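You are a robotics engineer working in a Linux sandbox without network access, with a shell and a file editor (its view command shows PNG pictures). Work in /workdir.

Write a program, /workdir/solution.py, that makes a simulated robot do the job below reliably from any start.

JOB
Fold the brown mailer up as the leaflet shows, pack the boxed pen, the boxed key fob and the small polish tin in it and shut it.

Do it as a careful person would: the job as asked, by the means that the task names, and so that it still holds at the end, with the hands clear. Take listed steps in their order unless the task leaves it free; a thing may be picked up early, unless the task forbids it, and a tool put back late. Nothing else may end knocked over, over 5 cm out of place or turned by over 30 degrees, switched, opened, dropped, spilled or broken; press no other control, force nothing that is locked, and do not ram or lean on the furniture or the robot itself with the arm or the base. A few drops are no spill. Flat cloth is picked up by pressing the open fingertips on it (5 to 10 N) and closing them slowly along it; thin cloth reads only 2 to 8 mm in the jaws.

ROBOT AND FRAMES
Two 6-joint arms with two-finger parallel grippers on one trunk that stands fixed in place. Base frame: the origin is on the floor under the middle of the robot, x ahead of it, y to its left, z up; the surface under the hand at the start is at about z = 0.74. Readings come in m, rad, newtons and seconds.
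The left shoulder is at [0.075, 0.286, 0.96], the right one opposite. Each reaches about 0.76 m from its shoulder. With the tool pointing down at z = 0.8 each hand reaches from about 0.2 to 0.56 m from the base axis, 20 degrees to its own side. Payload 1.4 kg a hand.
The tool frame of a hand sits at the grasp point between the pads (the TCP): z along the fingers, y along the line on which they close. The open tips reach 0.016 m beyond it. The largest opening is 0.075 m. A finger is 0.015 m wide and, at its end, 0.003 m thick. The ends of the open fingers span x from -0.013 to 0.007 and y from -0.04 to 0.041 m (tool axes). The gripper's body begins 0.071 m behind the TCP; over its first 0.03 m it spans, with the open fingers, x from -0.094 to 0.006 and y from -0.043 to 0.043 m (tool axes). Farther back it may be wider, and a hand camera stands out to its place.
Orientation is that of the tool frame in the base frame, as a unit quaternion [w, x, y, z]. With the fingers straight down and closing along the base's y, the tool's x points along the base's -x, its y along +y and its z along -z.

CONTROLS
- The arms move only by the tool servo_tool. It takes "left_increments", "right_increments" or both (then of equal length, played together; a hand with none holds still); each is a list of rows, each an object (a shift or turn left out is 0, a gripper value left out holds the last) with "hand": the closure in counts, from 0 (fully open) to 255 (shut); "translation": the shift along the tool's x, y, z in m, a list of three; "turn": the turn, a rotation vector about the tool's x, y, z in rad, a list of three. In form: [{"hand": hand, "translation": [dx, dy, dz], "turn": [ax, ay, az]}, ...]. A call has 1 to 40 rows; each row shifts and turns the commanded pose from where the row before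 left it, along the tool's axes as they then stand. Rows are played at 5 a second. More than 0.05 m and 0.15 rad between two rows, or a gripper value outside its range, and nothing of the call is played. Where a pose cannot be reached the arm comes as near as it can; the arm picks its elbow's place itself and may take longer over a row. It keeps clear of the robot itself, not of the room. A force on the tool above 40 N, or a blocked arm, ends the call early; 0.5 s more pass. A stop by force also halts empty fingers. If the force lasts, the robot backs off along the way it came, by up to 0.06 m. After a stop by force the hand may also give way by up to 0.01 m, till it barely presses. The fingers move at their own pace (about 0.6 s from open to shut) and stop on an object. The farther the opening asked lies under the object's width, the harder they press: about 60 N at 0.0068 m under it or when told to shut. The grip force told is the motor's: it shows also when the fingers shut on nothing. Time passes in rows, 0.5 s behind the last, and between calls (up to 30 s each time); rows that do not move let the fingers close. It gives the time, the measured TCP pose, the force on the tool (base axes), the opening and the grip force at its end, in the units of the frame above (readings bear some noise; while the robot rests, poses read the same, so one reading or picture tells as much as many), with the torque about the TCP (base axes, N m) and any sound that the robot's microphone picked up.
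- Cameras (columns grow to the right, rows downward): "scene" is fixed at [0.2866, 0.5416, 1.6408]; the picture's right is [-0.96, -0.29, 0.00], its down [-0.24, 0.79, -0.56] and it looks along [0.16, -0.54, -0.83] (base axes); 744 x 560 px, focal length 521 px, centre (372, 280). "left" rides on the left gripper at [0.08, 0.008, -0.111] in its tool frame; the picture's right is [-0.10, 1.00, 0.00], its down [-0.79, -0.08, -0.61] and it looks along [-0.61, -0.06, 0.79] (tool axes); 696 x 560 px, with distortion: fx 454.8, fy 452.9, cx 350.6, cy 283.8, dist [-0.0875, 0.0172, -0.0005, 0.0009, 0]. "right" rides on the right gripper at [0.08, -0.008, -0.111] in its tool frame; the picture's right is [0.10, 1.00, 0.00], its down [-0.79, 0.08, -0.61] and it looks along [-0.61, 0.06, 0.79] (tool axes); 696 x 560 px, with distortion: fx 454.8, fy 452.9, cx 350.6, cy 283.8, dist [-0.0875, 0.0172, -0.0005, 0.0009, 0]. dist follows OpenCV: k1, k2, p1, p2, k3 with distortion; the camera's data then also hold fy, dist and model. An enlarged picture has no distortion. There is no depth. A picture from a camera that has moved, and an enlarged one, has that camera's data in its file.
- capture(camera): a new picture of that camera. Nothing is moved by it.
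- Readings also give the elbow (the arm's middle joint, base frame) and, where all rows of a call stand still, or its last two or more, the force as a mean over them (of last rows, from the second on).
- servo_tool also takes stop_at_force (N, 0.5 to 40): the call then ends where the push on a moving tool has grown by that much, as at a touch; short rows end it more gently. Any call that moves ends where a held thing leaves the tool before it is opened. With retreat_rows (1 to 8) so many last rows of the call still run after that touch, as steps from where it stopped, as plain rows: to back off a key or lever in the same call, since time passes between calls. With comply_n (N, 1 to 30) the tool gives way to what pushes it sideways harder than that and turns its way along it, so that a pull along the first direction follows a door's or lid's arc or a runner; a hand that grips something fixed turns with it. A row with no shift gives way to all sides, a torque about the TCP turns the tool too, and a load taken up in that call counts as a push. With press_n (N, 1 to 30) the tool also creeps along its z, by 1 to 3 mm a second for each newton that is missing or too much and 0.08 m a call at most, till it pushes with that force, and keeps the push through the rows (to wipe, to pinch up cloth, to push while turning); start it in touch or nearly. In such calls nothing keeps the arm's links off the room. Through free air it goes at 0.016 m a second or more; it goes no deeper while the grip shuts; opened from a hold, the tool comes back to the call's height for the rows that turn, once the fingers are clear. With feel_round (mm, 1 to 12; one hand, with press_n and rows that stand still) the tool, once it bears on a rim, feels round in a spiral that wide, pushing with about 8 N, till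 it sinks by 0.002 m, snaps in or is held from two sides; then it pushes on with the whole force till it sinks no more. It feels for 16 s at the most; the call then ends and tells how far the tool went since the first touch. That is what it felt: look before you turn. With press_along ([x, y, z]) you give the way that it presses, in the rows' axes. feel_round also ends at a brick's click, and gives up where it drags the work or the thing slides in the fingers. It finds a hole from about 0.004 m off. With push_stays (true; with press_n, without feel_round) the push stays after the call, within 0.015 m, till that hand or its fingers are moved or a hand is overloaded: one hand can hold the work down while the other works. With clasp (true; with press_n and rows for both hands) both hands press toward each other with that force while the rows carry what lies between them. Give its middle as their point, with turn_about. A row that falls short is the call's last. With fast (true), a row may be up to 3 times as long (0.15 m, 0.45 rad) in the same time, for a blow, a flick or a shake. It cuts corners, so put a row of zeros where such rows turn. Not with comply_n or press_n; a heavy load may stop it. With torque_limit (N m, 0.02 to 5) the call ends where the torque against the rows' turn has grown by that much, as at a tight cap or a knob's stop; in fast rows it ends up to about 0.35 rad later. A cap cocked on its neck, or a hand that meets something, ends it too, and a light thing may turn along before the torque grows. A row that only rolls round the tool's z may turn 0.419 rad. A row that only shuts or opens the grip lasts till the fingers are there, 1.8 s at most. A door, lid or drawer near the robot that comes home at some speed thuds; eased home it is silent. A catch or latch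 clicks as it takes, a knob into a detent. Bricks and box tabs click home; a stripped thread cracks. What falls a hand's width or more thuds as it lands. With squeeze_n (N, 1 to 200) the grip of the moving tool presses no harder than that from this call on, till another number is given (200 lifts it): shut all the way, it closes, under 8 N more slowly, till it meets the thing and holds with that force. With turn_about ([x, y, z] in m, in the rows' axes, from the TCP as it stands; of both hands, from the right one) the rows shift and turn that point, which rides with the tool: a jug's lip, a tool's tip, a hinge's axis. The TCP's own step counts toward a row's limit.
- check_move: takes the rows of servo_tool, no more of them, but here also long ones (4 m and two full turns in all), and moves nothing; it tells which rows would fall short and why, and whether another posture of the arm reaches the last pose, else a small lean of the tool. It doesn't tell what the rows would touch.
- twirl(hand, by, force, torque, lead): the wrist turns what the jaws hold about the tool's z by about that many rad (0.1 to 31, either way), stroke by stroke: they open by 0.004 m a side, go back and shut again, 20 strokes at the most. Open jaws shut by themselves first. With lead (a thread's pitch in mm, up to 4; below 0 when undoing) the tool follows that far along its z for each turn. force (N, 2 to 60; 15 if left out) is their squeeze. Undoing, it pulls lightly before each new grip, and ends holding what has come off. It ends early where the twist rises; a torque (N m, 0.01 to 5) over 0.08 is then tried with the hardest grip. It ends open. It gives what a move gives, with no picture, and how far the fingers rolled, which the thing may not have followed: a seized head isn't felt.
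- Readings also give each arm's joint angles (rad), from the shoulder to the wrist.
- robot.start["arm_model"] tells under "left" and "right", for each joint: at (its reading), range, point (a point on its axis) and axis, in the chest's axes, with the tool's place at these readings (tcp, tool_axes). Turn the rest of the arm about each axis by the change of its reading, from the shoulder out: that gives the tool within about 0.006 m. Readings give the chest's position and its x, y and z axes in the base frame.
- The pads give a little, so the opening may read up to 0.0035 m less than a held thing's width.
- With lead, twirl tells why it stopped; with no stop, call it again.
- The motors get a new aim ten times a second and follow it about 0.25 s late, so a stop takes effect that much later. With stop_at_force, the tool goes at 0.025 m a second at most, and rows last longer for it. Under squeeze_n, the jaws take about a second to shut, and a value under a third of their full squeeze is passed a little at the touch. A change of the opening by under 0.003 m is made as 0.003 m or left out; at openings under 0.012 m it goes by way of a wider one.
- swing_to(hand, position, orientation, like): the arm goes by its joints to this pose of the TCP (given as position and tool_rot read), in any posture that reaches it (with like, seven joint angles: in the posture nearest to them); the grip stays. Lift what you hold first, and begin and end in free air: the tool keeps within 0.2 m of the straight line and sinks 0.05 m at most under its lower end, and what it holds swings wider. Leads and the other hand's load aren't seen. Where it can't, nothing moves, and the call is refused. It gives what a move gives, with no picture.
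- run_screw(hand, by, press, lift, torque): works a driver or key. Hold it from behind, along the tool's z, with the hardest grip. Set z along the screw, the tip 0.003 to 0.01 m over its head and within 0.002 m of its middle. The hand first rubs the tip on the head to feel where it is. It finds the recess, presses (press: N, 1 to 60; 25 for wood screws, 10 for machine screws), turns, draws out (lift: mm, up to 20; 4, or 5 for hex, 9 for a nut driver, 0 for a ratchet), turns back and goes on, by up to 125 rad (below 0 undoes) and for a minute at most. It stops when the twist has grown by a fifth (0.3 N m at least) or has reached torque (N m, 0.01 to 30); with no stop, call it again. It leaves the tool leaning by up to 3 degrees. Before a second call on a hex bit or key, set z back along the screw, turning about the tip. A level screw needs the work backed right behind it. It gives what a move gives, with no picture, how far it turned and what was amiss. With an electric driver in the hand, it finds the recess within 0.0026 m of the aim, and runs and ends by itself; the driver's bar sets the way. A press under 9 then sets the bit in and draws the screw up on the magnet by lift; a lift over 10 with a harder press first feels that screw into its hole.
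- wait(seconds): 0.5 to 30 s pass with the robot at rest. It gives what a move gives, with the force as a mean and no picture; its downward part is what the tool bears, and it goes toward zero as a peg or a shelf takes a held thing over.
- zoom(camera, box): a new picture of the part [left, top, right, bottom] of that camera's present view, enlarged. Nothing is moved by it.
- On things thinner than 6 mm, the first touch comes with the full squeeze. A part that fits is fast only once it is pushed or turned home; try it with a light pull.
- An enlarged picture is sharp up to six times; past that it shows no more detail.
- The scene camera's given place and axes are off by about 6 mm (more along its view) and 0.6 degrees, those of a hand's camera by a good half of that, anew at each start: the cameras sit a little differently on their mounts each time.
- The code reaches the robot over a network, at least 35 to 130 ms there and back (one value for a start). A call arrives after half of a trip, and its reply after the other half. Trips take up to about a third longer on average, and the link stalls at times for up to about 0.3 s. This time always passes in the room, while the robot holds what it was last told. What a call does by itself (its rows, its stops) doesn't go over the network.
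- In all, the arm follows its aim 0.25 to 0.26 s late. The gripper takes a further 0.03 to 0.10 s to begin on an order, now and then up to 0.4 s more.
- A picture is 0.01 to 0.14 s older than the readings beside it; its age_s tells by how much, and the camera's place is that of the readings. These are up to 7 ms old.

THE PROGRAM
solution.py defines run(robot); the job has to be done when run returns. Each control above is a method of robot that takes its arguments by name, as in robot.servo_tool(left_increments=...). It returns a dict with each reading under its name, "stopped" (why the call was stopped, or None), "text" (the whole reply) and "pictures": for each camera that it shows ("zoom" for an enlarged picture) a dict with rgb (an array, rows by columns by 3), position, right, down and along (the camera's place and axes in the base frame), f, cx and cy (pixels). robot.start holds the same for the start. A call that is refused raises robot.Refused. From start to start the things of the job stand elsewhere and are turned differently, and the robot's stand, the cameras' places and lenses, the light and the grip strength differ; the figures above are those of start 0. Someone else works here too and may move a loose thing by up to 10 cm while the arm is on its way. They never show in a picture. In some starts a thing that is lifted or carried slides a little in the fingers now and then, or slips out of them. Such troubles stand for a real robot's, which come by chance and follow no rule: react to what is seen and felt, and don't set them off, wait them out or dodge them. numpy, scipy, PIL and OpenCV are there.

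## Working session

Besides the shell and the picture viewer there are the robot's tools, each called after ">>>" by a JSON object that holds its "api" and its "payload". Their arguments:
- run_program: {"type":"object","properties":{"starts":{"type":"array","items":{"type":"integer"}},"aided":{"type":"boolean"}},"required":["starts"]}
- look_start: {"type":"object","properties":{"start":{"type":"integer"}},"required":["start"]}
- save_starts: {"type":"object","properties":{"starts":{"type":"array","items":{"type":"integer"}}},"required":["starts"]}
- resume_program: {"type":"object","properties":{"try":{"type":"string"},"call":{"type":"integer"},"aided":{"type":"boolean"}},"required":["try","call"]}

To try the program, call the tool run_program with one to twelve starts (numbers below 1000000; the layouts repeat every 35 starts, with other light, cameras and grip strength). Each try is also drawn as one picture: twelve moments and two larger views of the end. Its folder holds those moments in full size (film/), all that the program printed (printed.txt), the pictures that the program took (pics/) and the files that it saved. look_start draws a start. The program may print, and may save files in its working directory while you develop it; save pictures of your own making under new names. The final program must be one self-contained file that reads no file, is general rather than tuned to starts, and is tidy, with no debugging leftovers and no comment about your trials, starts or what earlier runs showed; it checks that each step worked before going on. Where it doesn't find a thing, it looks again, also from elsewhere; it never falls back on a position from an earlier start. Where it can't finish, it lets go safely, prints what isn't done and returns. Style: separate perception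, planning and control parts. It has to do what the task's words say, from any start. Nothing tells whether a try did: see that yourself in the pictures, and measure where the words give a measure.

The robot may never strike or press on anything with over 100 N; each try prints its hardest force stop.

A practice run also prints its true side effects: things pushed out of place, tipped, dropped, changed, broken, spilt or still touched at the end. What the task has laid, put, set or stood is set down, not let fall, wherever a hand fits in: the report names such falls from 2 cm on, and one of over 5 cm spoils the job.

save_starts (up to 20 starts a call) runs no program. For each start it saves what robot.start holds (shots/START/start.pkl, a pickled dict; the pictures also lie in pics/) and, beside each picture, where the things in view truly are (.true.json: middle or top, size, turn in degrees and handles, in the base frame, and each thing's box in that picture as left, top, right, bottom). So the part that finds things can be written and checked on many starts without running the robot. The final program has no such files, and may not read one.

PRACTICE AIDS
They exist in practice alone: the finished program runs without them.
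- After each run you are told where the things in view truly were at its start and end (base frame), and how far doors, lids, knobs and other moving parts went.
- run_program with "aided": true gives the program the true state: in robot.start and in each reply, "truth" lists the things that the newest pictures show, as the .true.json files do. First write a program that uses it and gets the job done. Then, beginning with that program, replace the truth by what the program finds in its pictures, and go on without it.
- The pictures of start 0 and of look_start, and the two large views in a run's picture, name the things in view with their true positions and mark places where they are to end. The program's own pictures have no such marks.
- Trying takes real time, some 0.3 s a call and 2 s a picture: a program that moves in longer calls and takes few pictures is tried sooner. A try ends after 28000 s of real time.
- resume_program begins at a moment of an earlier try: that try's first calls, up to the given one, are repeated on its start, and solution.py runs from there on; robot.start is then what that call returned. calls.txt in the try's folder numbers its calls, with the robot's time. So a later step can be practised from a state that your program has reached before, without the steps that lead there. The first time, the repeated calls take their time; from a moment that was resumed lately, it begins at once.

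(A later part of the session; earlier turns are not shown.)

```bash
cd /workdir; cat src/moves.py
```

```text
from plan import *
# ======================================================================================================================
# Planning: moves on the mailer. Each holds many candidates side by side until one is picked.
# ======================================================================================================================

KEPT_SHARE, ELASTIC = 0.6, 12
STIFFNESS = 1.0
HOLDING = 15
LOCKING = 10, 16, 22, 28
GAP_TO_HOOK = 0.008
NO_PLAN = -np.inf,


def tip_against(turn, point, direction, half_thickness=0.0025):
    """Pose of the shut gripper whose tip, coming along the direction, just touches the plane through the point."""
    corners = np.array([(x, y * half_thickness, 0) for x in (0.0055, -0.005) for y in (1, -1)])
    lead = (turned(np.swapaxes(turn, -1, -2), direction) @ corners.T).max(-1, keepdims=True)
    return pose(turn, point - direction * lead) @ shift(-Z * TIP)


def aimed_for(chain, tools, force, contact=Z * TIP):
    """Where the soft arm has to be sent so that it pushes with the force."""
    joints = chain.solve(tools)[0]
    return chain.tool(joints + chain.effort(joints, force, contact) * (1 / GAINS + FLEX))


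def crease_torque(name):
    """Torque at which a crease gives way."""
    outline = PANELS[name].outline
    on_crease = np.abs((outline - PANELS[name].hinge[:2]) @ PANELS[name].outward[:2]) < 1e-4
    return STIFFNESS * np.ptp(outline[on_crease] @ PANELS[name].axis[:2])


class Move:
    """Candidates for a move of one hand; the attributes named in varied hold a row for each."""
    varied, refinements = (), ()
    liking = 0

    def pick(self, which):
        move = type(self).__new__(type(self))
        move.__dict__.update(self.__dict__)
        for name in self.varied:
            setattr(move, name, getattr(self, name)[which])
        return move

    def stations(self):
        raise NotImplementedError

    def swept(self):
        """Spheres of the picked candidate's arm all along the move."""
        return np.array([station.spheres(self.hand, ...) for station in self.stations()])


class Press(Move):
    """The shut fingertips press on a level panel while the world goes through the given states."""
    varied = ('turn', 'spot', 'liking')
    width = 0

    def __init__(self, hand, worlds, spots, likings=0):
        turns = orientations(62.5, 12.5)
        which, where = grid(range(len(turns)), range(len(spots)))
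        self.hand, self.worlds = hand, worlds
        self.turn, self.spot = turns[which], np.c_[spots, np.full(len(spots), CARD)][where]
        self.liking = -0.15 * self.turn[:, 2, 2] + np.broadcast_to(likings, len(spots))[where]

    def at(self, place, height=0.0):
        return tip_against(self.turn, apply(place, self.spot) + Z * height, -Z)

    def clear(self, place):
        return self.at(place, 0.009) @ shift(-Z * 0.04)

    def strain(self, move):
        """How near the mailer is to spinning or tipping under this hold during the other hand's move."""
        place, worst = self.worlds[0].place, 0
        for point, force in move.loads():
            point, force = apply(inv(place), point), turned(inv(place), force)
            moment = np.cross(point - self.spot, force)
            bearing = self.spot[..., :2] + moment[..., 1::-1] * [1, -1] / (HOLDING - force[2])
            beyond = np.abs(bearing) - np.stack(np.broadcast_arrays(0.045, np.maximum(np.abs(self.spot[..., 1]), 0.08)), -1)
            worst = np.maximum(worst, np.abs(moment[..., 2]) + 10 * np.maximum(beyond, 0).max(-1))
        return worst

    def stations(self):
        touch = [name for name, frame in self.worlds[0].frames().items() if frame[2, 2] > 0.999] + ['table']
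        aimed = aimed_for(self.worlds[0].chains[self.hand], self.at(self.worlds[-1].place), -Z * HOLDING)
        return ([Station(aimed, 0, self.worlds[0].emptied(), ['table'], 0.5)]
                + [Station(self.at(world.place), 0, world, touch) for world in self.worlds[::-1]]
                + [Station(self.clear(world.place), 0, world) for world in (self.worlds[0], self.worlds[-1])])


class Clamp(Move):
    """The fingers take the finished side wall on their side while the world goes through the given states."""
    varied = ('turn', 'spot', 'liking')
    width = 0.036

    def __init__(self, hand, worlds):
        pitch, x, z = grid(np.arange(0, 76, 7.5), np.arange(-0.04, 0.001, 0.01), (0.048, 0.056))
        self.hand, self.worlds = hand, worlds
        self.turn = rot(Y, -pitch * DEG) @ axes(-Z, -X)
        self.spot = np.c_[x, np.full(len(x), 0.1 * SIGN[hand]), z]
        self.liking = -10 * (z - 0.048)

    def at(self, place, height=0.0):
        return place @ pose(self.turn, self.spot + Z * height) @ shift(-Z * TIP)

    def clear(self, place):
        return self.at(place, 0.02) @ shift(-Z * 0.045)

    def strain(self, move):
        return 0

    def stations(self):
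        touch = carried(f'{self.hand} outer wall') + [f'{self.hand} front ear', f'{self.hand} back ear']
        first, last = self.worlds[0], self.worlds[-1]
        return ([Station(self.at(world.place), 0.012, world, touch, 0.08) for world in self.worlds[::-1]]
                + [Station(self.at(world.place), self.width, world, touch, 0.08) for world in (first, last)]
                + [Station(self.clear(world.place), self.width, world) for world in (first, last)])


class Sweep(Move):
    """A fingertip turns a panel about its crease by way of a spot on that panel or on one that it carries."""
    on_table, stiffer = False, 1.0

    def __init__(self, hand, world, name, carrier, end):
        self.hand, self.world, self.name, self.carrier = hand, world, name, carrier
        self.start, self.end = world.folds[name], end
        self.way, self.axis = np.sign(end - self.start), world.crease(name)[1]
        self.between = [each for each in carried(name)[1:] if carrier in carried(each)]
        self.stop = 90 if 'outer wall' in name else np.inf

    def bent(self, angle):
        """The share of its full torque with which the crease resists."""
        return np.clip((angle - self.start) / (ELASTIC + 0.6 * self.start), -1, 1)

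    def loaded(self, angle):
        """The world with the panel pushed to this angle. Past its stop, the creases farther out take the rest."""
        folds = {self.name: min(angle, self.stop)}
        for name in self.between:
            fold = self.world.folds[name] + self.bent(angle) * (5 + 4 * np.cos(min(angle, 90) * DEG))
            folds[name] = fold + (90 - fold) * max(angle - self.stop, 0) / 180
        return self.world.but(folds=folds)

    def relaxed(self, angle, share=1):
        """The world as the creases spring back from that push."""
        folds = self.loaded(angle).folds
        for name in [self.name] + self.between:
            rest = max(self.world.folds[name], KEPT_SHARE * (folds[name] - ELASTIC))
            folds[name] += share * (rest - folds[name])
        return self.world.but(folds=folds)

    def turn_in(self, world):
        swing = sum(world.folds[name] - self.world.folds[name] for name in [self.name] + self.between
                    if PANELS[name].axis @ PANELS[self.name].axis > 0.9)
        return rot(self.follow, swing * DEG) @ self.turn

    def angles(self):
        return np.linspace(self.start, self.end, int(abs(self.end - self.start) / 22) + 2)

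    def worlds(self):
        return [self.loaded(angle) for angle in self.angles()] + [self.relaxed(self.end)]

    def loads(self):
        return [(apply(self.loaded(a).frames()[self.carrier], self.spot), self.push(a)) for a in self.angles()]

    def lever(self, angle):
        """From the crease that is being bent to the spot."""
        world = self.loaded(angle)
        point, axis = world.crease(self.name if angle <= self.stop else self.between[0])
        arm = apply(world.frames()[self.carrier], self.spot) - point
        return arm - axis * (arm @ axis)[..., None]

    def ahead(self, angle):
        return unit(np.cross(self.axis, self.lever(angle)))

    def resistance(self, angle):
        return self.bent(angle) * crease_torque(self.name) / np.linalg.norm(self.lever(angle))

    def push(self, angle):
        """Force that it takes to keep the panel at this angle."""
        return self.ahead(angle) * self.resistance(angle) * self.stiffer

    def exits(self):
        return self.world, self.relaxed(self.end)

    def station(self, world):
        return Station(self.at(world), self.width, world, self.touch, self.reach)

    def stations(self):
        return ([self.station(self.loaded(angle)) for angle in self.angles()]
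                + [Station(self.clear(world), self.width, world) for world in self.exits()])


class Hook(Sweep):
    """The pad of an open finger takes a panel by its edge: by friction while it lies flat, else from behind."""
    varied = ('turn', 'follow', 'side', 'spot', 'liking')
    preload = 3.5

    def __init__(self, hand, world, name, carrier, end, spots, outward, width=OPEN):
        super().__init__(hand, world, name, carrier, end)
        self.outward, self.width = unit(np.r_[outward, 0]), width
        frame = world.frames()[carrier]
        raised = apply(frame, np.r_[spots[0], 0])[2] - TABLE
        self.on_table = raised < GAP_TO_HOOK
        self.depth = np.clip(raised - (0.001 if self.on_table else 0.0035), 0, 0.013)
        self.touch, self.reach = carried(name) + ['table'], 0.018 + self.depth
        along = turned(frame, np.cross(Z, self.outward))
        level = unit(np.cross(along, Z))
        tilt, lean, skew, follow, facing, where = grid(*self.choices(raised), (1, -1), range(len(spots)))
        square = axes(-Z, facing[:, None] * along)
        self.turn = rot(Z, skew * DEG) @ rot(along, tilt * DEG) @ rot(level, lean * DEG) @ square
        self.side, self.follow = np.sign(square[:, :, 1] @ level), np.outer(follow, self.axis)
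        self.spot = np.c_[spots, np.zeros(len(spots))][where]
        self.liking = -0.003 * np.abs(lean) - 0.008 * np.abs(skew) - 0.002 * np.abs(tilt - 12)
        self.liking += self.on_table * (0.4 * follow - 0.005 * np.abs(lean))

    def choices(self, raised):
        """Tilts under the edge, leans along it, skews, and shares of the panel's turn that the hand may follow."""
        if raised < GAP_TO_HOOK:
            return (10, 14), np.arange(-15, 16, 5), (-5, 0, 5), (0.6, 0.9)
        if self.start < 22:
            return (10, 20, 30), np.arange(-30, 31, 10), (-5, 0, 5), (0.15, 0.3, 0.5)
        return np.arange(-15, 61, 15), np.arange(-60, 61, 15), (-20, 0, 20), (0, 0.25, 0.5)

    def at(self, world, off=0.0):
        frame, turn = world.frames()[self.carrier], self.turn_in(world)
        normal, along = frame[:3, 2], turned(frame, np.cross(Z, self.outward))
        finger = turn[..., 2] - along * (turn[..., 2] @ along)[..., None]
        finger = unit(finger - normal * np.maximum(finger @ normal, 0)[..., None])
        side = np.asarray(self.side)[..., None]
        point = apply(frame, self.spot) + finger * self.depth + np.maximum(turn[..., 1] * side, [-1, -1, 0]) * off
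        lowest = TABLE + 0.005 * np.abs(turn[..., 2, 0])
        grounded = self.on_table and world.folds[self.name] == self.start
        point[..., 2] = lowest if grounded else np.maximum(point[..., 2], lowest)
        return pose(turn, point) @ shift(-Z * TIP - Y * side * self.width / 2)

    def clear(self, world):
        return self.at(world, 0.016) @ shift(-Z * (0.02 + self.depth))

    def inward(self, angle):
        return -turned(self.loaded(angle).frames()[self.carrier], self.outward)

    def push(self, angle):
        """Force on the panel: what turns it, and a push towards the crease that keeps the pad on the edge."""
        world = self.loaded(angle)
        slant = -self.turn_in(world)[:, 2] @ world.frames()[self.carrier][:3, 2]
        needed = 1 if self.on_table else np.clip(1.5 * slant - 0.8, 0, 1)
        return super().push(angle) + self.inward(angle) * self.preload * needed


class Push(Sweep):
    """The shut fingertips push on a panel's face."""
    varied = ('turn', 'follow', 'spot', 'liking')
    refinements = 0.15, 0.1, 0.06
    width, reach = 0, 0.04

    def __init__(self, hand, world, name, carrier, end, spots):
        super().__init__(hand, world, name, carrier, end)
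        turns, self.touch = orientations(90, 18, 10), [carrier]
        which, follow, where = grid(range(len(turns)), (0, 0.3, 0.6, 0.9), range(len(spots)))
        self.follow, self.liking = np.outer(follow, self.axis), -0.1 * follow - 0.1 * where
        self.turn = rot(self.follow, (self.start - end) / 2 * DEG) @ turns[which]
        self.spot = np.c_[spots, np.full(len(spots), CARD * (self.way < 0))][where]

    def scattered(self, spread, copies=16):
        """The candidates, each along with others like it."""
        move = self.pick(np.repeat(np.arange(len(self.turn)), copies))
        first, last = np.random.default_rng(0).normal(0, spread, (2, len(move.turn), 3))
        first[::copies] = last[::copies] = 0
        move.turn = rot(first) @ move.turn
        move.follow = move.follow + (last - first) / max(abs(self.end - self.start) * DEG, 1)
        return move

    def at(self, world, off=0.0):
        frame = world.frames()[self.carrier]
        direction = self.way * frame[:3, 2]
        return tip_against(self.turn_in(world), apply(frame, self.spot) - direction * off, direction)

    def clear(self, world):
        return self.at(world, 0.016) @ shift(-Z * 0.03)

    def station(self, world):
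        """The finger's flank may meet the panel's edge, but must not reach far through its plane."""
        frame = world.frames()[self.carrier] @ shift(Z * (0.012 if self.way > 0 else -0.029))
        return super().station(world.but(things={'beyond': Slab(frame, PANELS[self.carrier].sides, 0.02)}))


class Ear(Push):
    """Pushes an ear in while the fingertips sink, so that their friction draws its wall in rather than out."""

    def __init__(self, hand, world, name, end):
        self.wall = PANELS[name].parent
        self.leaning = min(world.folds[self.wall], 84)
        spots = np.array([(0.092, 0.146), (0.098, 0.146)]) * [1 if 'back' in name else -1, SIGN[hand]]
        super().__init__(hand, world.but(folds={self.wall: self.leaning}), name, name, end, spots)

    def loaded(self, angle):
        return self.world.but(folds={self.name: angle, self.wall: np.interp(angle, (60, self.end), (self.leaning, 88))})

    def at(self, world, off=0.0):
        drawn = (world.folds[self.wall] - self.leaning) / (88 - self.leaning)
        return shift(-Z * 0.018 * drawn ** 2) @ super().at(world, off)

    def push(self, angle):
        return super().push(angle) - Z * np.interp(angle, (80, 120), (0, 1))


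class Rock(Push):
    """Pressing on the raised lid rocks the blank on its back crease, so that its front comes off the table."""

    def __init__(self, hand, world):
        spots = [(x, y * SIGN[hand]) for x in (0.16, 0.18) for y in (0.02, 0.06)]
< truncated lines 312-549 >
... side by side."""
    xs, ys, yaws = {'fob': (np.arange(-0.016, 0.031, 0.002), (-0.044, -0.036, -0.028, 0.028, 0.036, 0.044), (0, 180)),
                    'pen': (np.arange(0.024, 0.035, 0.002), (-0.006, 0, 0.006), (0, 180)),
                    'tin': (np.arange(-0.02, 0.029, 0.004), np.arange(-0.05, 0.051, 0.01), np.arange(0, 360, 30))}[name]
    x, y, yaw = grid(xs, ys, yaws)
    outlines = apply(world.place, outline_of_item(name) + np.c_[x, y, 0 * x + 0.01][:, None])
    room = np.min([world.things[other].distance(outlines).min(1) for other in world.packed() if other != name]
                  + [np.full(len(x), 0.01)], 0)
    liking = 25 * room + {'pen': 60 * x - 10 * np.abs(y), 'fob': 10 * np.abs(y), 'tin': 0}[name]
    return np.c_[x, y, yaw, liking][room > 0.002]


class Put(Move):
    """The hand sets the item that it holds down in the mailer."""
    varied = ('pitch', 'put', 'liking')

    def __init__(self, hand, world, name, pitches, likings=0):
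        self.hand, self.world, self.name, across = hand, world.without(name), name, ITEMS[name][0]
        spots, self.width = free_spots(world, name), across + 0.006
        tilts = (-20, -10, 0, 10, 20) if name == 'tin' else np.arange(-30, 31, 5)
        which, tilt, raised, where = grid(range(len(pitches)), tilts, (0.005, 0.013), range(len(spots)))
        x, y, yaw, liking = spots[where].T
        raised = np.maximum(raised, np.abs(np.sin(tilt * DEG)) * (across / 2 + 0.003) + 0.002)
        self.put = world.place @ pose(rot(Z, yaw * DEG) @ rot(Y, tilt * DEG), np.c_[x, y, CARD + raised])
        self.pitch = np.asarray(pitches)[which]
        self.liking = liking + np.broadcast_to(likings, len(pitches))[which] - 0.003 * np.abs(tilt) - 15 * raised

    def at(self, height=0.0):
        """The way in leans towards the front, clear of the lid."""
        return shift(height * (Z - 0.25 * self.world.place[:3, 0])) @ self.put @ grasp_on_item(self.pitch)

    def cargo(self):
        return apply(inv(grasp_on_item(self.pitch)), outline_of_item(self.name, 16))

    def stations(self):
        return [Station(self.at(height), self.width, self.world, ['floor', 'table']) for height in (0, 0.03, 0.095)]


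class Shut(Move):
    """The open fingers come down astride the fold between lid and tuck flap, and lead the flap into the box.

    The rear fingertip bears so near the lid's crease that it outweighs the flap's push, and the box stays put."""
    varied = ('lean', 'facing', 'first', 'upright', 'spot', 'liking')
    reach, rear, flap, tucked = 0.048, 0.0726, 115, 63

    def __init__(self, hand, world):
        self.hand, self.world = hand, world
        self.lean, self.facing, self.first, self.upright, y = grid(
            np.arange(-52.5, 53, 7.5), (1, -1), (0, 10, 20), (-10, -5, 0), (-0.02, 0, 0.02))
        self.spot = np.outer(y, Y)
        self.liking = -0.003 * np.abs(self.lean) - 0.002 * self.first - 0.03 * self.upright - 3 * np.abs(y)

    def state(self, lid, flap):
        return self.world.but(folds={'lid': lid, 'tuck flap': flap})

    def states(self):
        """Lid angle, flap angle, and how far the rear finger stands off the lid, all along the move."""
        lid, flap = self.world.folds['lid'], self.world.folds['tuck flap']
        over = max(lid + 4, 21)
        return np.array([(lid, flap, 1), (lid + 0.3 * (over - lid), flap + 9, 1), (over, flap + 17, 1),
                         (over + 4, flap + 27, 0), (max(over + 6, 33), 100, 0), (max(over + 8, 41), self.flap, 0),
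                         (54, self.flap, 0), (self.tucked, self.flap - 2, 0)])

    def holding(self, front, pitch, width):
        """Pose of the hand with its front fingertip at that point."""
        turn = rot(Y, -pitch * DEG)
        tips = pose(turn @ rot(X, self.lean * DEG) @ axes(-Z, np.multiply.outer(self.facing, Y)), front + self.spot)
        return self.world.place @ shift(turn[..., 0] * np.asarray(width)[..., None] / 2) @ tips @ shift(-Z * TIP)

    def at(self, lid, flap, apart):
        """Tool pose and opening with a fingertip on each side of the fold."""
        frames = panel_frames(self.state(lid, flap).folds)
        front = apply(frames['tuck flap'], PANELS['tuck flap'].hinge * X + X * self.reach)
        early = np.interp(lid + flap, (40, 90), (1, 0))
        pitch = np.maximum(early * self.first + (1 - early) * self.upright, lid - 51)
        closing, normal = turned(rot(Y, -pitch * DEG), X), frames['lid'][:3, 2]
        chord = (apply(frames['lid'], X * 0.2) - front) @ normal / (closing @ normal)
        width = np.minimum(chord + apart * (OPEN - chord), OPEN)
        return self.holding(front, pitch, width), width

    def pressing(self, lid, rear, pitch=3):
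        """Pose of the open hand whose rear fingertip bears on the lid so far behind the fold."""
        tip = apply(panel_frames(self.state(lid, 90).folds)['lid'], (PANELS['tuck flap'].hinge - rear) * X)
        return self.holding(tip - rot(Y, -pitch * DEG) @ X * OPEN, pitch, OPEN)

    def clear(self):
        behind = -self.world.frames()['tuck flap'][:3, 2] * 0.02
        return shift(behind + Z * 0.02) @ self.at(*self.states()[0])[0]

    def away(self):
        return shift(Z * 0.07) @ self.pressing(90, 0.04) @ shift(-Z * 0.04)

    def stations(self):
        touch = ['lid', 'tuck flap', 'front wall']
        leading = [(*self.at(*state), self.state(*state[:2])) for state in self.states()]
        return ([Station(tools, np.mean(width), world, touch, 0.06) for tools, width, world in leading]
                + [Station(self.pressing(lid, rear), OPEN, self.state(lid, 92), touch, 0.06)
                   for lid, rear in ((80, self.rear), (90, 0.04))]
                + [Station(self.clear(), OPEN, self.world), Station(self.away(), OPEN, self.state(90, 90))])


def ranked(move, others=None):
    """The possible candidates, best first, with their merits."""
    merits = rate(move.hand, move.stations(), others)
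    for spread in move.refinements:
        move = move.pick(np.argsort(-merits - move.liking)[:30]).scattered(spread)
        merits = rate(move.hand, move.stations(), others)
    order = np.argsort(-merits - move.liking)
    order = order[merits[order] > GOOD_ENOUGH]
    return move.pick(order), merits[order]


def best(move, others=None):
    """The best candidate of the move, after its score."""
    move, merits = ranked(move, others)
    return (merits[0] + move.liking[0], move.pick(0)) if len(merits) else NO_PLAN


def best_pair(move, holder, tries=14):
    """The best candidates of a move and of the other hand's hold that keep clear of each other, after their score."""
    move, merits = ranked(move)
    if not len(merits):
        return NO_PLAN
    holder, hold_merits = ranked(holder)
    plan = NO_PLAN
    if len(hold_merits):
        some = np.unique(np.geomspace(1, len(hold_merits), 500).astype(int) - 1)
        holder, hold_merits = holder.pick(some), hold_merits[some]
        held = np.array([station.spheres(holder.hand, ...) for station in holder.stations()[:2]])
        for k in np.unique(np.geomspace(1, len(merits), tries).astype(int) - 1):
            one = move.pick(k)
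            if merits[k] + one.liking + holder.liking.max() <= plan[0]:
                break
            both = np.minimum(np.minimum(hold_merits, merits[k]), merit(apart(held, one.swept()).min(0)))
            scores = np.where(both > GOOD_ENOUGH, both + holder.liking + one.liking - holder.strain(one), -np.inf)
            if scores.max() > plan[0]:
                plan = scores.max(), one, holder.pick(scores.argmax())
    return plan


class Gaze(Move):
    """The hand's camera looks from free air at a point, which shows so many rad above the picture's middle."""
    varied = ('tools', 'liking')

    def __init__(self, hand, world, point, mount, distances, steepest, above):
        turns = orientations(steepest, 15)
        which, distance = grid(range(len(turns)), distances)
        cameras = pose(turns[which] @ rot(X, -above), point - turns[which][:, :, 2] * distance[:, None])
        self.hand, self.world, self.tools, self.liking = hand, world, cameras @ inv(mount), np.zeros(len(which))

    def stations(self):
        return [Station(tools, OPEN, self.world) for tools in (self.tools, self.tools @ shift(Z * 0.03))]


# ======================================================================================================================
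# Planning: the next moves towards each goal. A plan is its score followed by its moves.
# ======================================================================================================================

FLOOR_SPOTS = [(x, y) for x in (-0.03, -0.01, 0.01, 0.03) for y in (-0.08, -0.03, 0.03, 0.08)]


def top(plans):
    return max(plans, key=lambda plan: plan[0])


def side_spots(hand):
    return [(x, y * SIGN[hand]) for x in (-0.04, -0.02, 0, 0.02, 0.04) for y in (0.125, 0.145, 0.165)]


def pressed(move, spots=()):
    """Plan for the move while the other hand presses on the floor or on one of the further spots."""
    return best_pair(move, Press(OTHER[move.hand], move.worlds(), FLOOR_SPOTS + list(spots)))


def clamped(move):
    return best_pair(move, Clamp(OTHER[move.hand], move.worlds()))


def edge_height(world, carrier, spot):
    return apply(panel_frames(world.folds)[carrier], np.r_[spot, 0])[2]


def plan_back_wall(world, peak):
    spots = [(0.2372, 0.112), (0.2345, 0.1195)]
    hook = partial(Hook, 'left', world, 'back wall', 'left lid wing', spots=spots, outward=(0.94, 0.34))
    if edge_height(world, 'left lid wing', spots[0]) < GAP_TO_HOOK:
        return pressed(hook(30))
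    return pressed(hook(90)) if world.folds['back wall'] < 22 else pressed(hook(peak, width=0.032), side_spots('right'))


def plan_rocking(world):
    """One hand rocks the blank, the other props the front wall, and the first then presses the floor down."""
    plans = [NO_PLAN]
    for hand in HANDS:
        score, *rock = best(Rock(hand, world))
        if rock:
            prop = Prop(OTHER[hand], *rock)
            prop = prop.pick(rate(prop.hand, prop.stations()[:1], rock[0].swept()) > GOOD_ENOUGH)
            other, *pair = best_pair(prop, Press(hand, prop.worlds(), [(x, y) for x, y in FLOOR_SPOTS if abs(x) < 0.02]))
            plans.append((min(score + 0.5, other), *rock, *pair))
    return top(plans)


def plan_front_wall(world, peak):
    spots = [(-0.1315, y) for y in (-0.075, -0.04, 0.04, 0.075)]
    hook = partial(Hook, world=world, name='front wall', carrier='front wall', spots=spots, outward=(-1, 0))
    if world.folds['front wall'] < 22:
        return top(pressed(hook(hand, end=90)) for hand in HANDS)
    return top(pressed(hook(hand, end=peak, width=0.032), side_spots(OTHER[hand])) for hand in HANDS)


def plan_ear(name, world, peak):
    side = name.split()[0]
    return pressed(Ear(side, world, name, peak), side_spots(OTHER[side]))


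def plan_tug(wall, world):
    """One hand draws a wall upright; where the lid leans over the side walls' way, the other bends it back meanwhile."""
    plans = [best(Tug(hand, world, wall)) for hand in HANDS]
    if wall == 'back wall' and world.folds['lid'] > 2:
        for k, (score, *tug) in enumerate(plans):
            if tug:
                drawn = tug[0].loaded(tug[0].end)
                other, *recline = best(Recline(OTHER[tug[0].hand], drawn, -14), tug[0].swept())
                plans[k] = (min(score, other) if recline else score - 0.5, *tug, *recline)
    return top(plans)


def plan_side_wall(side, world):
    carrier, spots = f'{side} inner wall', [(x, 0.249 * SIGN[side]) for x in (0, -0.03, 0.03)]
    hook = partial(Hook, side, world, f'{side} outer wall', carrier, spots=spots, outward=(0, SIGN[side]))
    if edge_height(world, carrier, spots[0]) < GAP_TO_HOOK:
        return pressed(hook(30))
    plan = pressed(hook(105))
    return plan if plan[0] > 0.3 else top([plan, pressed(hook(76))])


def is_locked(side, world):
    return sum(world.folds[name] for name in carried(f'{side} outer wall')) > 255


def plan_roll(side, world):
    return (clamped if is_locked(OTHER[side], world) else pressed)(Roll(side, world))


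def plan_wing(side, world):
    return clamped(Wing(side, world))


def plan_flap(world):
    return top(clamped(Flap(hand, world)) for hand in HANDS)


def plan_packing(name, world):
    for hand in HANDS[::-1]:
        take, merits = ranked(Take(hand, world, name))
        pitches, first = np.unique(take.pitch, return_index=True)
        score, *put = best(Put(hand, world, name, pitches, (merits + take.liking)[first] - 1)) if len(first) else NO_PLAN
        if put:
            return score, take.pick(first[list(pitches).index(put[0].pitch)]), put[0]
    return NO_PLAN


def plan_shutting(world):
    return top(best(Shut(hand, world)) for hand in HANDS)


def plan_drag(world, goal):
    """Holds with which the mailer slides to the goal: a clamp on a finished wall, or else a press of each hand."""
    worlds = [world.moved(place) for place in places_between(world.place, goal, 3)]
    if any(is_locked(side, world) for side in HANDS):
        return top(best(Clamp(side, worlds)) for side in HANDS if is_locked(side, world))
    scores, presses = [], []
    for hand in HANDS[::-1]:
        flat = edge_height(world, f'{hand} inner wall', (0, 0.249 * SIGN[hand])) < 0.004
        spots = [(x, y * SIGN[hand]) for x in (-0.02, 0, 0.03) for y in ((0.07, 0.14, 0.21) if flat else (0.04, 0.08))]
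        press = Press(hand, worlds, spots, [-abs(abs(y) - 0.14) - abs(x) for x, y in spots])
        score, *press = best(press, presses[0].swept() if presses else None)
        if not press:
            return NO_PLAN
        scores, presses = scores + [score], presses + press
    return min(scores), *presses


def plan_lookout(hand, world, points, mount, joints, eyes, others):
    """A pose near the present joints from which the hand sees the points, out of the way of the other cameras."""
    middle = (points.min(0) + points.max(0)) / 2
    gaze, merits = ranked(Gaze(hand, world, middle, mount, (0.35, 0.43), 60, 0.26), others)
    if not len(merits):
        raise Trouble(f'the {hand} hand finds no place to look from')
    cameras, spheres = gaze.tools @ mount, gaze.stations()[0].spheres(hand, ...)
    local = (points - cameras[:, None, :3, 3]) @ cameras[:, :3, :3]
    own = slice(2 * len(FINGER) + 12)
    seen = ~hidden(local, 0, apply(inv(mount), hand_spheres(np.eye(4), OPEN)[own]), RADII[own] + 0.004)
    seen &= np.all(np.abs(local[..., :2]) < local[..., 2:] * [0.72, 0.58], -1)
    covered = sum(hidden(points, eye, spheres[:, RADII > 0.008], RADII[RADII > 0.008] + 0.02).mean(1) for eye in eyes)
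    alike = np.max(unit(cameras[:, :3, 3] - middle) @ unit(np.array(eyes) - middle).T, 1)
    far = np.linalg.norm((world.chains[hand].solve(gaze.tools)[0] - joints) * [1, 1, 1, 0.5, 0.5, 0.3], axis=1)
    return gaze.tools[np.argmax(merits + 2 * seen.mean(1) - 4 * covered - 5 * np.maximum(alike - 0.8, 0) - 0.2 * far)]
```

```bash
cd /workdir; cat src/box.py src/ctl.py; tail -n 60 src/plan.py >/dev/null
```

```text
from geo import *
# ======================================================================================================================
# Model of the mailer. Its frame lies under the middle of the floor panel: x towards the lid, y to the left.
# ======================================================================================================================

CARD = 0.003
HALF_DEPTH, HALF_WIDTH, HEIGHT = 0.0614, 0.1034, 0.0716


class Panel:
    """A panel as it lies in the flat blank, with the crease that joins it to its parent."""

    def __init__(self, parent, hinge, axis, outline):
        self.parent, self.hinge, self.axis = parent, np.r_[hinge, CARD / 2], axis
        outline = np.array(outline, float)
        following = np.roll(outline, -1, 0)
        area = np.sum(outline[:, 0] * following[:, 1] - outline[:, 1] * following[:, 0])
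        self.outline = outline if area > 0 else outline[::-1]
        self.sides = ConvexHull(outline).equations
        self.outward = np.cross(Z, axis)


def make_panels():
    def mirrored(half):
        return half + [(x, -y) for x, y in half[::-1]]

    notch = [(-0.1315 + 0.011 * np.sin(a), 0.011 * np.cos(a)) for a in (1.05, 0.52, 0)]
    corner = [(0.293 + 0.023 * np.sin(a), 0.0644 + 0.023 * np.cos(a)) for a in np.linspace(0, np.pi / 2, 5)]
    ear = [(0.0647, 0.0998), (0.0647, 0.153), (0.0683, 0.1568), (0.114, 0.1568), (0.1273, 0.1323), (0.13, 0.0998)]
    wing = [(0.135, 0.0924), (0.136, 0.1005), (0.14, 0.11), (0.147, 0.1205), (0.156, 0.1312), (0.183, 0.1535),
            (0.2223, 0.1535), (0.2443, 0.0924)]
    outer = [(-0.0625, 0.1034), (-0.0625, 0.1742), (0.0625, 0.1742), (0.0625, 0.1034)]
    top = [(-0.0585, 0.1742), (-0.0585, 0.181), (0.0585, 0.181), (0.0585, 0.1742)]
    inner = [(-0.0585, 0.181), (-0.0553, 0.249), (0.0553, 0.249), (0.0585, 0.181)]
    panels = {
        'floor': Panel(None, (0, 0), Y, mirrored([(-0.0614, 0.1034), (0.0614, 0.1034)])),
        'front wall': Panel('floor', (-0.0614, 0), Y,
                            mirrored(notch + [(-0.1315, 0.0998), (-0.0614, 0.0998)]) + [(-0.1205, 0)]),
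        'back wall': Panel('floor', (0.0614, 0), -Y, mirrored([(0.0614, 0.0998), (0.1327, 0.0998)])),
        'lid': Panel('back wall', (0.1327, 0), -Y, mirrored([(0.1327, 0.0924), (0.2513, 0.0924)])),
        'tuck flap': Panel('lid', (0.2513, 0), -Y, mirrored([(0.2513, 0.0874)] + corner))}
    for side in HANDS:
        for name, parent, outline in (('front ear', 'front wall', np.array(ear) * [-1, 1]),
                                      ('back ear', 'back wall', ear), ('lid wing', 'lid', wing),
                                      ('outer wall', 'floor', outer), ('wall top', f'{side} outer wall', top),
                                      ('inner wall', f'{side} wall top', inner)):
            outline = np.array(outline) * [1, SIGN[side]]
            panels[f'{side} {name}'] = Panel(parent, (0, outline[0, 1]), SIGN[side] * X, outline)
    return panels


PANELS = make_panels()
FLAT = {name: 0.0 for name in PANELS}


def panel_frames(folds):
    """How each panel has moved from the flat blank, for fold angles in degrees."""
    frames = {None: np.eye(4)}
    for name, panel in PANELS.items():
        frames[name] = frames[panel.parent] @ about(panel.hinge, panel.axis, folds[name] * DEG)
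    del frames[None]
    return frames


def carried(name):
    """The panel and all that hang on it."""
    return [name] + [each for child, panel in PANELS.items() if panel.parent == name for each in carried(child)]


ITEMS = {'pen': (0.034, 0.14), 'fob': (0.036, 0.07), 'tin': (0.048, 0.048)}
ITEM_HEIGHT, BOARD = 0.016, (0.13, 0.25, 0.018)


def outline_of_item(name, count=24):
    """Points round the bottom of an item; its length lies along y."""
    angles = np.arange(count) * 2 * np.pi / count
    points = np.c_[np.cos(angles), np.sin(angles), np.zeros(count)]
    if name != 'tin':
        points /= np.abs(points).max(1, keepdims=True)
    return points * np.r_[ITEMS[name], 0] / 2
from moves import *
from see import *
# ======================================================================================================================
# Control of the arms
# ======================================================================================================================

LINK_MASSES = ((1, 0.9, 0.08, 1.09), (2, 0.8, 0.2, 1.27), (3, 0.47, 0.38, 1.3), (4, 0.4, 0.42, 1.284),
               (5, 0.7, 0.48, 1.28))
PLAY = np.array([0.15, 0.11, 0.05, 0.04, 0.13, 0.14]) * DEG
DROOP = np.array([0, 0.003, 0.003, 0, 0, 0])


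class Arm:
    """Turns true tool poses into commands for soft joints with friction, and readings into true tool poses."""
    contact = Z * TIP

    def __init__(self, hand, chain, reply):
        self.hand, self.chain, self.nominal = hand, chain, Chain(hand)
        self.mount, self.load, self.opening = camera_mount(hand), np.zeros(3), OPEN
        self.lead, self.slack = np.zeros(6), np.zeros(6)
        self.motors = np.delete(reply[f'{hand}_joint angles'], 2)
        self.read(reply)
        self.command, self.goal = self.reading, self.tool

    def read(self, reply):
        w, x, y, z = reply[f'{self.hand}_tool_rot']
        self.reading = pose(Rotation.from_quat([x, y, z, w]).as_matrix(), reply[f'{self.hand}_position'])
        self.width = reply[f'{self.hand}_width']
        motors = np.delete(reply[f'{self.hand}_joint angles'], 2)
        tool, weights = self.nominal.tool(motors), np.repeat([4, 0.8], 3)
        error = np.r_[self.reading[:3, 3] - tool[:3, 3], rotvec(self.reading[:3, :3] @ tool[:3, :3].T)]
        jacobian = self.nominal.jacobian(motors) * weights[:, None]
        motors = motors + np.linalg.solve(jacobian.T @ jacobian + np.eye(6), jacobian.T @ (error * weights))
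        moved = motors - self.motors
        self.slack = np.clip(self.slack + np.where(np.abs(moved) > 0.0015, moved / PLAY, 0), -1, 1)
        self.motors = motors

    def relax(self):
        """Take the present pose for the goal, with no load."""
        self.load, self.lead = np.zeros(3), np.zeros(6)
        self.goal = self.tool

    def weight(self, joints):
        """Torque of the arm's own weight on each joint."""
        links, (points, directions) = self.nominal.links(joints), self.nominal.joint_lines(joints)
        torque = np.zeros(6)
        for k, mass, x, z in LINK_MASSES:
            levers = apply(links[k], [x, 0.3 * self.chain.sign, z]) - points[:k + 1]
            torque[:k + 1] -= 9.81 * mass * np.cross(directions[:k + 1], levers)[:, 2]
        return torque

    def friction(self, joints):
        """How far each joint's aim has to lead it before it moves."""
        return np.array([7, 2.3 * abs(self.weight(joints)[1]), 19, 14, 15, 15]) * 1e-3

    def effort(self, force, joints=None):
        return self.chain.effort(self.motors if joints is None else joints, force, self.contact)

    @property
    def joints(self):
        return self.motors + FLEX * (self.weight(self.motors) - self.effort(self.load)) - PLAY * self.slack

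    @property
    def tool(self):
        return self.chain.tool(self.joints)

    def spheres(self):
        return arm_spheres(self.chain, self.chain.solve(self.goal)[0], self.opening)

    def aims(self, path, forces):
        """Aims for the motors that take the tool along the path while it pushes with the forces."""
        aims, previous = [], self.chain.solve(self.goal)[0]
        for joints, force in zip(self.chain.solve(np.array(path))[0], forces):
            self.lead, previous = np.clip(self.lead + (joints - previous) / 0.002, -1, 1), joints
            aims.append(joints + self.lead * (self.friction(joints) + PLAY) - FLEX * self.weight(joints) - DROOP
                        + self.effort(force, joints) * (1 / GAINS + FLEX))
        self.goal, self.load = path[-1], np.array(forces[-1], float)
        return aims

    def felt(self):
        """The force with which the fingertips push, from how far the moving joints trail their aims."""
        friction = self.friction(self.motors)
        trailing = self.nominal.solve(self.command)[0] + DROOP - self.motors - self.slack * friction
        yielding = self.effort(np.eye(3)) / GAINS[:, None]
        return np.linalg.lstsq(yielding / friction[:, None], trailing / friction, rcond=None)[0]

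    def give(self, direction):
        """How far the fingertips yield along the direction for each newton."""
        return self.effort(direction) ** 2 @ (1 / GAINS + FLEX)

    def nudge(self):
        """An aim that takes each joint the rest of its way to the goal."""
        aim, friction = self.nominal.solve(self.command)[0], self.friction(self.motors)
        error = self.chain.solve(self.goal)[0] - self.joints
        way, off = np.sign(error), np.abs(error) > np.repeat([0.0015, 0.004], 3)
        still = self.motors + self.effort(self.load) / GAINS
        self.lead = np.where(off, way, self.lead)
        return np.where(off, still + way * np.maximum((aim - still) * way, 0.85 * friction) + 0.8 * error, aim)


class Body:
    """Both arms and the cameras."""

    def __init__(self, robot, world):
        self.robot, self.world = robot, world
        self.arms = {hand: Arm(hand, world.chains[hand], robot.start) for hand in HANDS}
        self.clicks = 0

    def call(self, name, **arguments):
        try:
            return getattr(self.robot, name)(**arguments)
        except self.robot.Refused as refusal:
            raise Trouble(f'{name} was refused: {refusal}') from refusal

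    def drive(self, name, **arguments):
        reply = self.call(name, **arguments)
        for arm in self.arms.values():
            arm.read(reply)
        self.clicks += str(reply.get('heard', '')).count('click')
        return reply

    def send(self, aims, widths=(), again=True, **options):
        """Play lists of motor aims and of openings, all equally long, by hand."""
        widths, steps = dict(widths), {hand: [] for hand in aims}
        previous = {hand: self.arms[hand].nominal.solve(self.arms[hand].command)[0] for hand in aims}
        for k in range(len(next(iter(aims.values())))):
            aim = {hand: np.clip(aims[hand][k], LOWEST + 0.005, HIGHEST - 0.005) for hand in aims}
            for parts in range(1, 40):
                tools = {hand: self.arms[hand].nominal.tool(np.linspace(previous[hand], aim[hand], parts + 1))
                         for hand in aims}
                if all(np.all(np.less(gap(*pair), (0.048, 0.145))) for way in tools.values() for pair in zip(way, way[1:])):
                    break
            for hand in aims:
                steps[hand] += [(tool, widths[hand][k] if hand in widths else None) for tool in tools[hand][1:]]
            previous = aim
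        for first in range(0, len(next(iter(steps.values()))), 40):
            rows = {f'{hand}_increments': [self.row(self.arms[hand], *step) for step in steps[hand][first:first + 40]]
                    for hand in aims}
            reply = self.drive('servo_tool', **rows, **options)
            short = [f'{key}: {value}' for key, value in reply.items() if 'out of reach' in key]
            if reply['stopped'] or short:
                wanted = {hand: [self.arms[hand].nominal.solve(self.arms[hand].command)[0]] for hand in aims}
                near = all(gap(self.arms[hand].command, self.arms[hand].reading)[0] < 0.05 for hand in aims)
                for hand in aims:
                    self.regain(hand)
                if again and near and not reply['stopped']:
                    self.send(wanted, again=False)
                    continue
                for hand in aims:
                    self.arms[hand].relax()
                raise Trouble(reply['stopped'] or short[0])

    @staticmethod
    def row(arm, tool, width):
        step, arm.command = untwist(inv(arm.command) @ tool), tool
        row = {'translation': step[:3].tolist(), 'turn': step[3:].tolist()}
        if width is not None:
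            row['hand'], arm.opening = int(round(255 * (1 - width / OPEN))), width
        return row

    def regain(self, hand):
        """After a call that ended early or fell short, make the commanded pose a known one again."""
        arm = self.arms[hand]
        arm.command = arm.reading
        x, y, z, w = Rotation.from_matrix(arm.command[:3, :3]).as_quat()
        with suppress(Trouble):
            self.drive('swing_to', hand=hand, position=arm.command[:3, 3].tolist(), orientation=[w, x, y, z])

    def follow(self, hand, path, force=(0, 0, 0), width=None, **options):
        """Move through the poses, one a row; force and width are one value or one for each pose."""
        aims = self.arms[hand].aims(path, np.broadcast_to(force, (len(path), 3)))
        self.send({hand: aims}, {} if width is None else {hand: np.broadcast_to(width, len(path))}, **options)

    def go(self, hand, *tools, step=0.01, **options):
        self.follow(hand, line(self.arms[hand].goal, tools, step), **options)

    def bear(self, hand, force):
        """Change the tool's push gradually."""
        arm = self.arms[hand]
        self.follow(hand, [arm.goal] * 3, np.linspace(arm.load, force, 4)[1:])

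    def grip(self, hand, width, **options):
        arm = self.arms[hand]
        self.follow(hand, [arm.goal] * 4, arm.load, width, **options)

    def pinch(self, hand, squeeze, rows=6):
        """Shut the fingers with that force."""
        arm = self.arms[hand]
        self.follow(hand, [arm.goal] * rows, arm.load, 0, squeeze_n=squeeze)
        arm.opening = arm.width

    def settle(self, hand, tolerance=0.0015, tries=3):
        arm = self.arms[hand]
        for _ in range(tries):
            if gap(arm.tool @ shift(Z * TIP), arm.goal @ shift(Z * TIP))[0] > tolerance:
                self.send({hand: [arm.nudge()]})

    def travel(self, hand, tool, width=None, cargo=()):
        """Go to a pose through free air."""
        arm, others = self.arms[hand], self.arms[OTHER[hand]].spheres()
        start, goal = arm.chain.solve(np.array([arm.goal, tool]))[0]
        legs = route(self.world, hand, start, goal, max(width or 0, arm.opening), others, cargo)
        joints = np.concatenate([np.r_[leg[:-2:2], leg[-2:]] for leg in legs])
        self.follow(hand, list(arm.chain.tool(joints)), width=width)

    def look(self, camera):
        return View(self.call('capture', camera=camera)['pictures'][camera])

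    def zoom(self, camera, box):
        return View(self.call('zoom', camera=camera, box=[int(edge) for edge in box])['pictures']['zoom'])
```

```bash
cd /workdir; sed -n 308,552p src/moves.py
```

```text
    """Pressing on the raised lid rocks the blank on its back crease, so that its front comes off the table."""

    def __init__(self, hand, world):
        spots = [(x, y * SIGN[hand]) for x in (0.16, 0.18) for y in (0.02, 0.06)]
        super().__init__(hand, world, 'back wall', 'lid', world.folds['back wall'] - 17, spots)

    def loaded(self, angle):
        return rocked(self.world, self.start - angle)

    def relaxed(self, angle, share=1):
        return self.loaded(angle + share * (self.start - angle))

    def resistance(self, angle):
        return -0.3


class Recline(Push):
    """Bends the lid back, out of the way of the side walls."""

    def __init__(self, hand, world, end):
        super().__init__(hand, world, 'lid', 'lid', end, [(0.22, y * SIGN[hand]) for y in (0, 0.04, 0.08)])

    def relaxed(self, angle, share=1):
        return self.loaded(angle * (1 - 0.8 * share))

    def resistance(self, angle):
        return -0.6


def rocked(world, angle):
    point, axis = world.crease('back wall')
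    return world.but(about(point, axis, -angle * DEG) @ world.place)


class Prop(Hook):
    """A finger goes under the front wall while the blank is rocked, and bears it when the floor is pressed down."""
    preload = 1

    def __init__(self, hand, rock):
        spots = [(-0.1315, y * SIGN[hand]) for y in (0.04, 0.075)]
        super().__init__(hand, rock.world.but(folds={'front wall': 27}), 'front wall', 'front wall', 42, spots, (-1, 0))
        self.depth, self.reach, self.lifted = 0.018, 0.036, rock.loaded(rock.end)
        self.liking = self.liking + 0.8 * self.turn[:, :, 2] @ self.world.place[:3, 0]

    def choices(self, raised):
        return np.arange(25, 51, 5), np.arange(-30, 31, 10), (-20, -10, 0, 10, 20), (0,)

    def bent(self, angle):
        return 1

    def relaxed(self, angle, share=1):
        return self.loaded(angle + share * (KEPT_SHARE * (angle - ELASTIC) - angle))

    def stations(self):
        return super().stations() + [Station(tools, self.width, self.lifted, self.touch, self.reach)
                                     for tools in (self.at(self.world), self.clear(self.world))]


class Tug(Sweep):
    """The fingers take an ear by its faces and draw its wall upright."""
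    varied = ('turn', 'spot', 'liking')
    width, follow, reach = 0.034, np.zeros(3), 0.05

    def __init__(self, hand, world, wall):
        ear, way = f'{hand} {wall.split()[0]} ear', 1 if wall == 'back wall' else -1
        super().__init__(hand, world.but(folds={ear: 88}), wall, ear, max(world.folds[wall] + 1, 92))
        self.between, self.touch = [], [f'{hand} front ear', f'{hand} back ear']
        pitch, lean, facing, y = grid(np.arange(-60, 61, 5), (-6, 0, 6), (1, -1), (0.126, 0.134))
        self.turn = world.place[:3, :3] @ rot(X, lean * DEG) @ rot(Y, pitch * DEG) @ axes(-Z, facing[:, None] * X)
        self.spot = np.c_[np.full(len(y), 0.107 * way), y * SIGN[hand], np.full(len(y), CARD / 2)]
        self.liking = -0.002 * np.abs(pitch) - 0.02 * np.abs(lean) - 10 * (y - 0.126)

    def at(self, world):
        return pose(self.turn, apply(world.frames()[self.carrier], self.spot)) @ shift(-Z * TIP)

    def clear(self, world):
        return shift(Z * 0.04) @ self.at(world)

    def push(self, angle):
        return 2.5 * self.ahead(angle) - 10 * Z

    def exits(self):
        return self.world, self.loaded(self.end)


class Roll(Sweep):
    """One of the open fingers rolls an inner wall over and down, until the two stand on either side of the wall.

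    The hand leans so far that its heel can then press on the wall's top."""
    varied = ('turn', 'spot', 'liking')
    width, follow, reach = OPEN, np.zeros(3), 0.075

    def __init__(self, hand, world):
        super().__init__(hand, world, f'{hand} outer wall', f'{hand} inner wall', 228)
        self.touch = carried(self.name) + [f'{hand} front ear', f'{hand} back ear']
        self.thrust = 0.2 * world.place[:3, 0] - Z
        pitch, skew, x = grid((42, 45, 48), (-6, 0, 6), (0.015, 0.025))
        self.turn = world.place[:3, :3] @ rot(Z, skew * DEG) @ rot(Y, -pitch * DEG) @ axes(-Z, -X)
        self.spot = np.c_[x, np.full(len(x), 0.228 * SIGN[hand]), 0 * x]
        self.liking = -0.01 * np.abs(pitch - 45) - 0.03 * np.abs(skew) + 5 * x

    def at(self, world, off=0.0):
        frame = world.frames()[self.carrier]
        direction = frame[:3, 2]
        corner = tip_against(self.turn, apply(frame, self.spot) - direction * off, direction, 0.0015)
        return corner @ shift(Y * SIGN[self.hand] * (OPEN / 2 + 0.0015))

    def astride(self, height=0.006):
        """Where the fingers close on the double wall, with the heel so far above it."""
        heel = self.spot * X + [-0.06, 0.1 * SIGN[self.hand], HEIGHT + CARD + height]
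        return pose(self.turn, apply(self.world.place, heel)) @ shift(-HEEL)

    def clear(self, world):
        return shift(turned(world.frames()[self.carrier], Y * SIGN[self.hand] * 0.035)) @ self.at(world, 0.018)

    def exits(self):
        return self.world,

    def worlds(self):
        return [self.loaded(angle) for angle in self.angles()]

    def stations(self):
        done = self.loaded(270)
        aimed = aimed_for(self.world.chains[self.hand], self.astride(0), self.thrust * LOCKING[-1], HEEL)
        return super().stations() + [Station(self.astride(), OPEN, done, self.touch, 0.11),
                                     Station(aimed, 0, done.emptied(), ['table'], 0.5),
                                     Station(shift(Z * 0.075) @ self.astride(), 0.05, done)]


class Wing(Sweep):
    """One of the open fingers turns a lid wing in until the jaws can squeeze it flat on the lid."""
    varied = ('turn', 'side', 'spot', 'liking')
    width, follow, reach = OPEN, np.zeros(3), 0.06

    def __init__(self, hand, world):
        name = f'{hand} lid wing'
        super().__init__(hand, world, name, name, 128)
        self.touch = [name]
        pitch, skew, self.side = grid(np.arange(0, 56, 5), (-8, 0, 8), (1, -1))
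        inward = axes(-Y * SIGN[hand], np.outer(self.side, -X * SIGN[hand]))
        self.turn = world.frames()['lid'][:3, :3] @ rot(X, skew * DEG) @ rot(Z, -pitch * SIGN[hand] * DEG) @ inward
        self.side = np.sign(self.turn[:, :, 1] @ world.frames()['lid'][:3, 2])
        self.spot = np.tile([0.192, 0.139 * SIGN[hand], 0], (len(pitch), 1))
        self.liking = -0.004 * pitch - 0.02 * np.abs(skew)

    def loaded(self, angle):
        sway = 13 * self.bent(angle) * np.cos(angle * DEG) * np.interp(angle, (self.end, 160), (1, 0))
        return self.world.but(folds={self.name: angle, 'lid': self.world.folds['lid'] + sway})

    def relaxed(self, angle, share=1):
        world = self.loaded(angle + share * (95 - angle))
        return world.but(folds={'lid': world.folds['lid'] * (1 - share) + self.world.folds['lid'] * share})

    def at(self, world, off=0.0, width=OPEN):
        frame = world.frames()[self.carrier]
        corner = tip_against(self.turn, apply(frame, self.spot) - frame[:3, 2] * off, frame[:3, 2], 0.0015)
        return corner @ shift(-Y * np.asarray(self.side)[..., None] * (width / 2 + 0.0015))

    def clear(self, world):
        return self.at(world, 0.016) @ shift(-Z * 0.035)

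    def squeezing(self):
        """Poses and openings with which the jaws close on wing and lid."""
        widths = np.linspace(OPEN, 0.012, 8)
        angles = np.linspace(self.end, 172, 8)
        return [self.at(self.loaded(angle), 0, width) for angle, width in zip(angles, widths)], widths

    def stations(self):
        flat = Station(self.squeezing()[0][-1], 0.012, self.loaded(172), [self.name, 'lid'], 0.09)
        return super().stations() + [flat]


class Flap(Sweep):
    """The fingers take the tuck flap by its faces and bend it while the lid leans back."""
    varied = ('grasp', 'spot', 'liking')
    width, reach = 0.04, 0.05

    def __init__(self, hand, world, end=120, recline=-60):
        super().__init__(hand, world, 'tuck flap', 'tuck flap', end)
        self.touch, self.recline = ['tuck flap'], recline - world.folds['lid']
        skew, facing, y = grid(np.arange(-45, 46, 15), (1, -1), (-0.04, 0, 0.04))
        self.grasp = rot(Z, skew * DEG) @ axes(-X, facing[:, None] * Y)
        self.spot = np.c_[np.full(len(y), 0.28), y, np.full(len(y), CARD / 2)]
        self.liking = -0.002 * np.abs(skew) - 2 * np.abs(y)

    @property
    def turn(self):
        return self.at(self.world)[..., :3, :3]

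    def loaded(self, angle):
        share = (angle - self.start) / (self.end - self.start)
        return self.world.but(folds={self.name: angle, 'lid': self.world.folds['lid'] + share * self.recline})

    def relaxed(self, angle, share=1):
        world = super().relaxed(angle, share)
        bend = world.folds['lid'] - self.world.folds['lid']
        return world.but(folds={'lid': world.folds['lid'] - share * 0.55 * bend})

    def at(self, world, off=0.0):
        return world.frames()[self.carrier] @ pose(self.grasp, self.spot) @ shift(-Z * (TIP + off))

    def clear(self, world):
        return self.at(world, 0.055)

    def push(self, angle):
        return -3 * self.bent(angle) * self.loaded(angle).frames()['lid'][:3, 2]


PITCHES = np.arange(-52.5, 53, 7.5)


def grasp_on_item(pitch):
    """Pose of the tool in the frame of the item that it holds across."""
    turn = rot(X, pitch * DEG) @ axes(-Z, Y)
    return pose(turn, np.multiply.outer(0.003 + 0.005 * np.abs(turn[..., 2, 0]), Z)) @ shift(-Z * TIP)


class Take(Move):
    """The fingers close across an item. One that is hard to reach is taken askew and turns as they close."""
    varied = ('pitch', 'tools', 'liking')

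    def __init__(self, hand, world, name):
        self.hand, self.world, self.name, across = hand, world, name, ITEMS[name][0]
        self.width = min(across + 0.034, OPEN)
        yaws, skews = (np.arange(0, 360, 15), [0]) if name == 'tin' else ((0, 180), (-30, -15, 0, 15, 30))
        self.pitch, yaw, skew, tilt = grid(PITCHES, yaws, skews, (-14, -7, 0, 7, 14))
        raised = np.outer(np.abs(np.sin(tilt * DEG)) * (across / 2 + 0.006), Z)
        turn = rot(Z, (yaw + skew) * DEG) @ rot(Y, tilt * DEG)
        self.tools = world.things[name].frame @ pose(turn, raised) @ grasp_on_item(self.pitch)
        self.liking = -0.002 * np.abs(self.pitch) - 0.015 * np.abs(skew) - 0.03 * np.abs(tilt)

    def above(self, height=0.05):
        return shift(Z * height) @ self.tools @ shift(-Z * height / 3)

    def stations(self):
        world = self.world.without(self.name)
        return [Station(self.tools, self.width, world, ['board', 'table', 'floor'], 0.03),
                Station(self.above(), self.width, self.world)]


def free_spots(world, name):
    """Where an item may be set down, as x, y, turn and liking: the pen at the back, the others side by side."""
    xs, ys, yaws = {'fob': (np.arange(-0.016, 0.031, 0.002), (-0.044, -0.036, -0.028, 0.028, 0.036, 0.044), (0, 180)),
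                    'pen': (np.arange(0.024, 0.035, 0.002), (-0.006, 0, 0.006), (0, 180)),
                    'tin': (np.arange(-0.02, 0.029, 0.004), np.arange(-0.05, 0.051, 0.01), np.arange(0, 360, 30))}[name]
```

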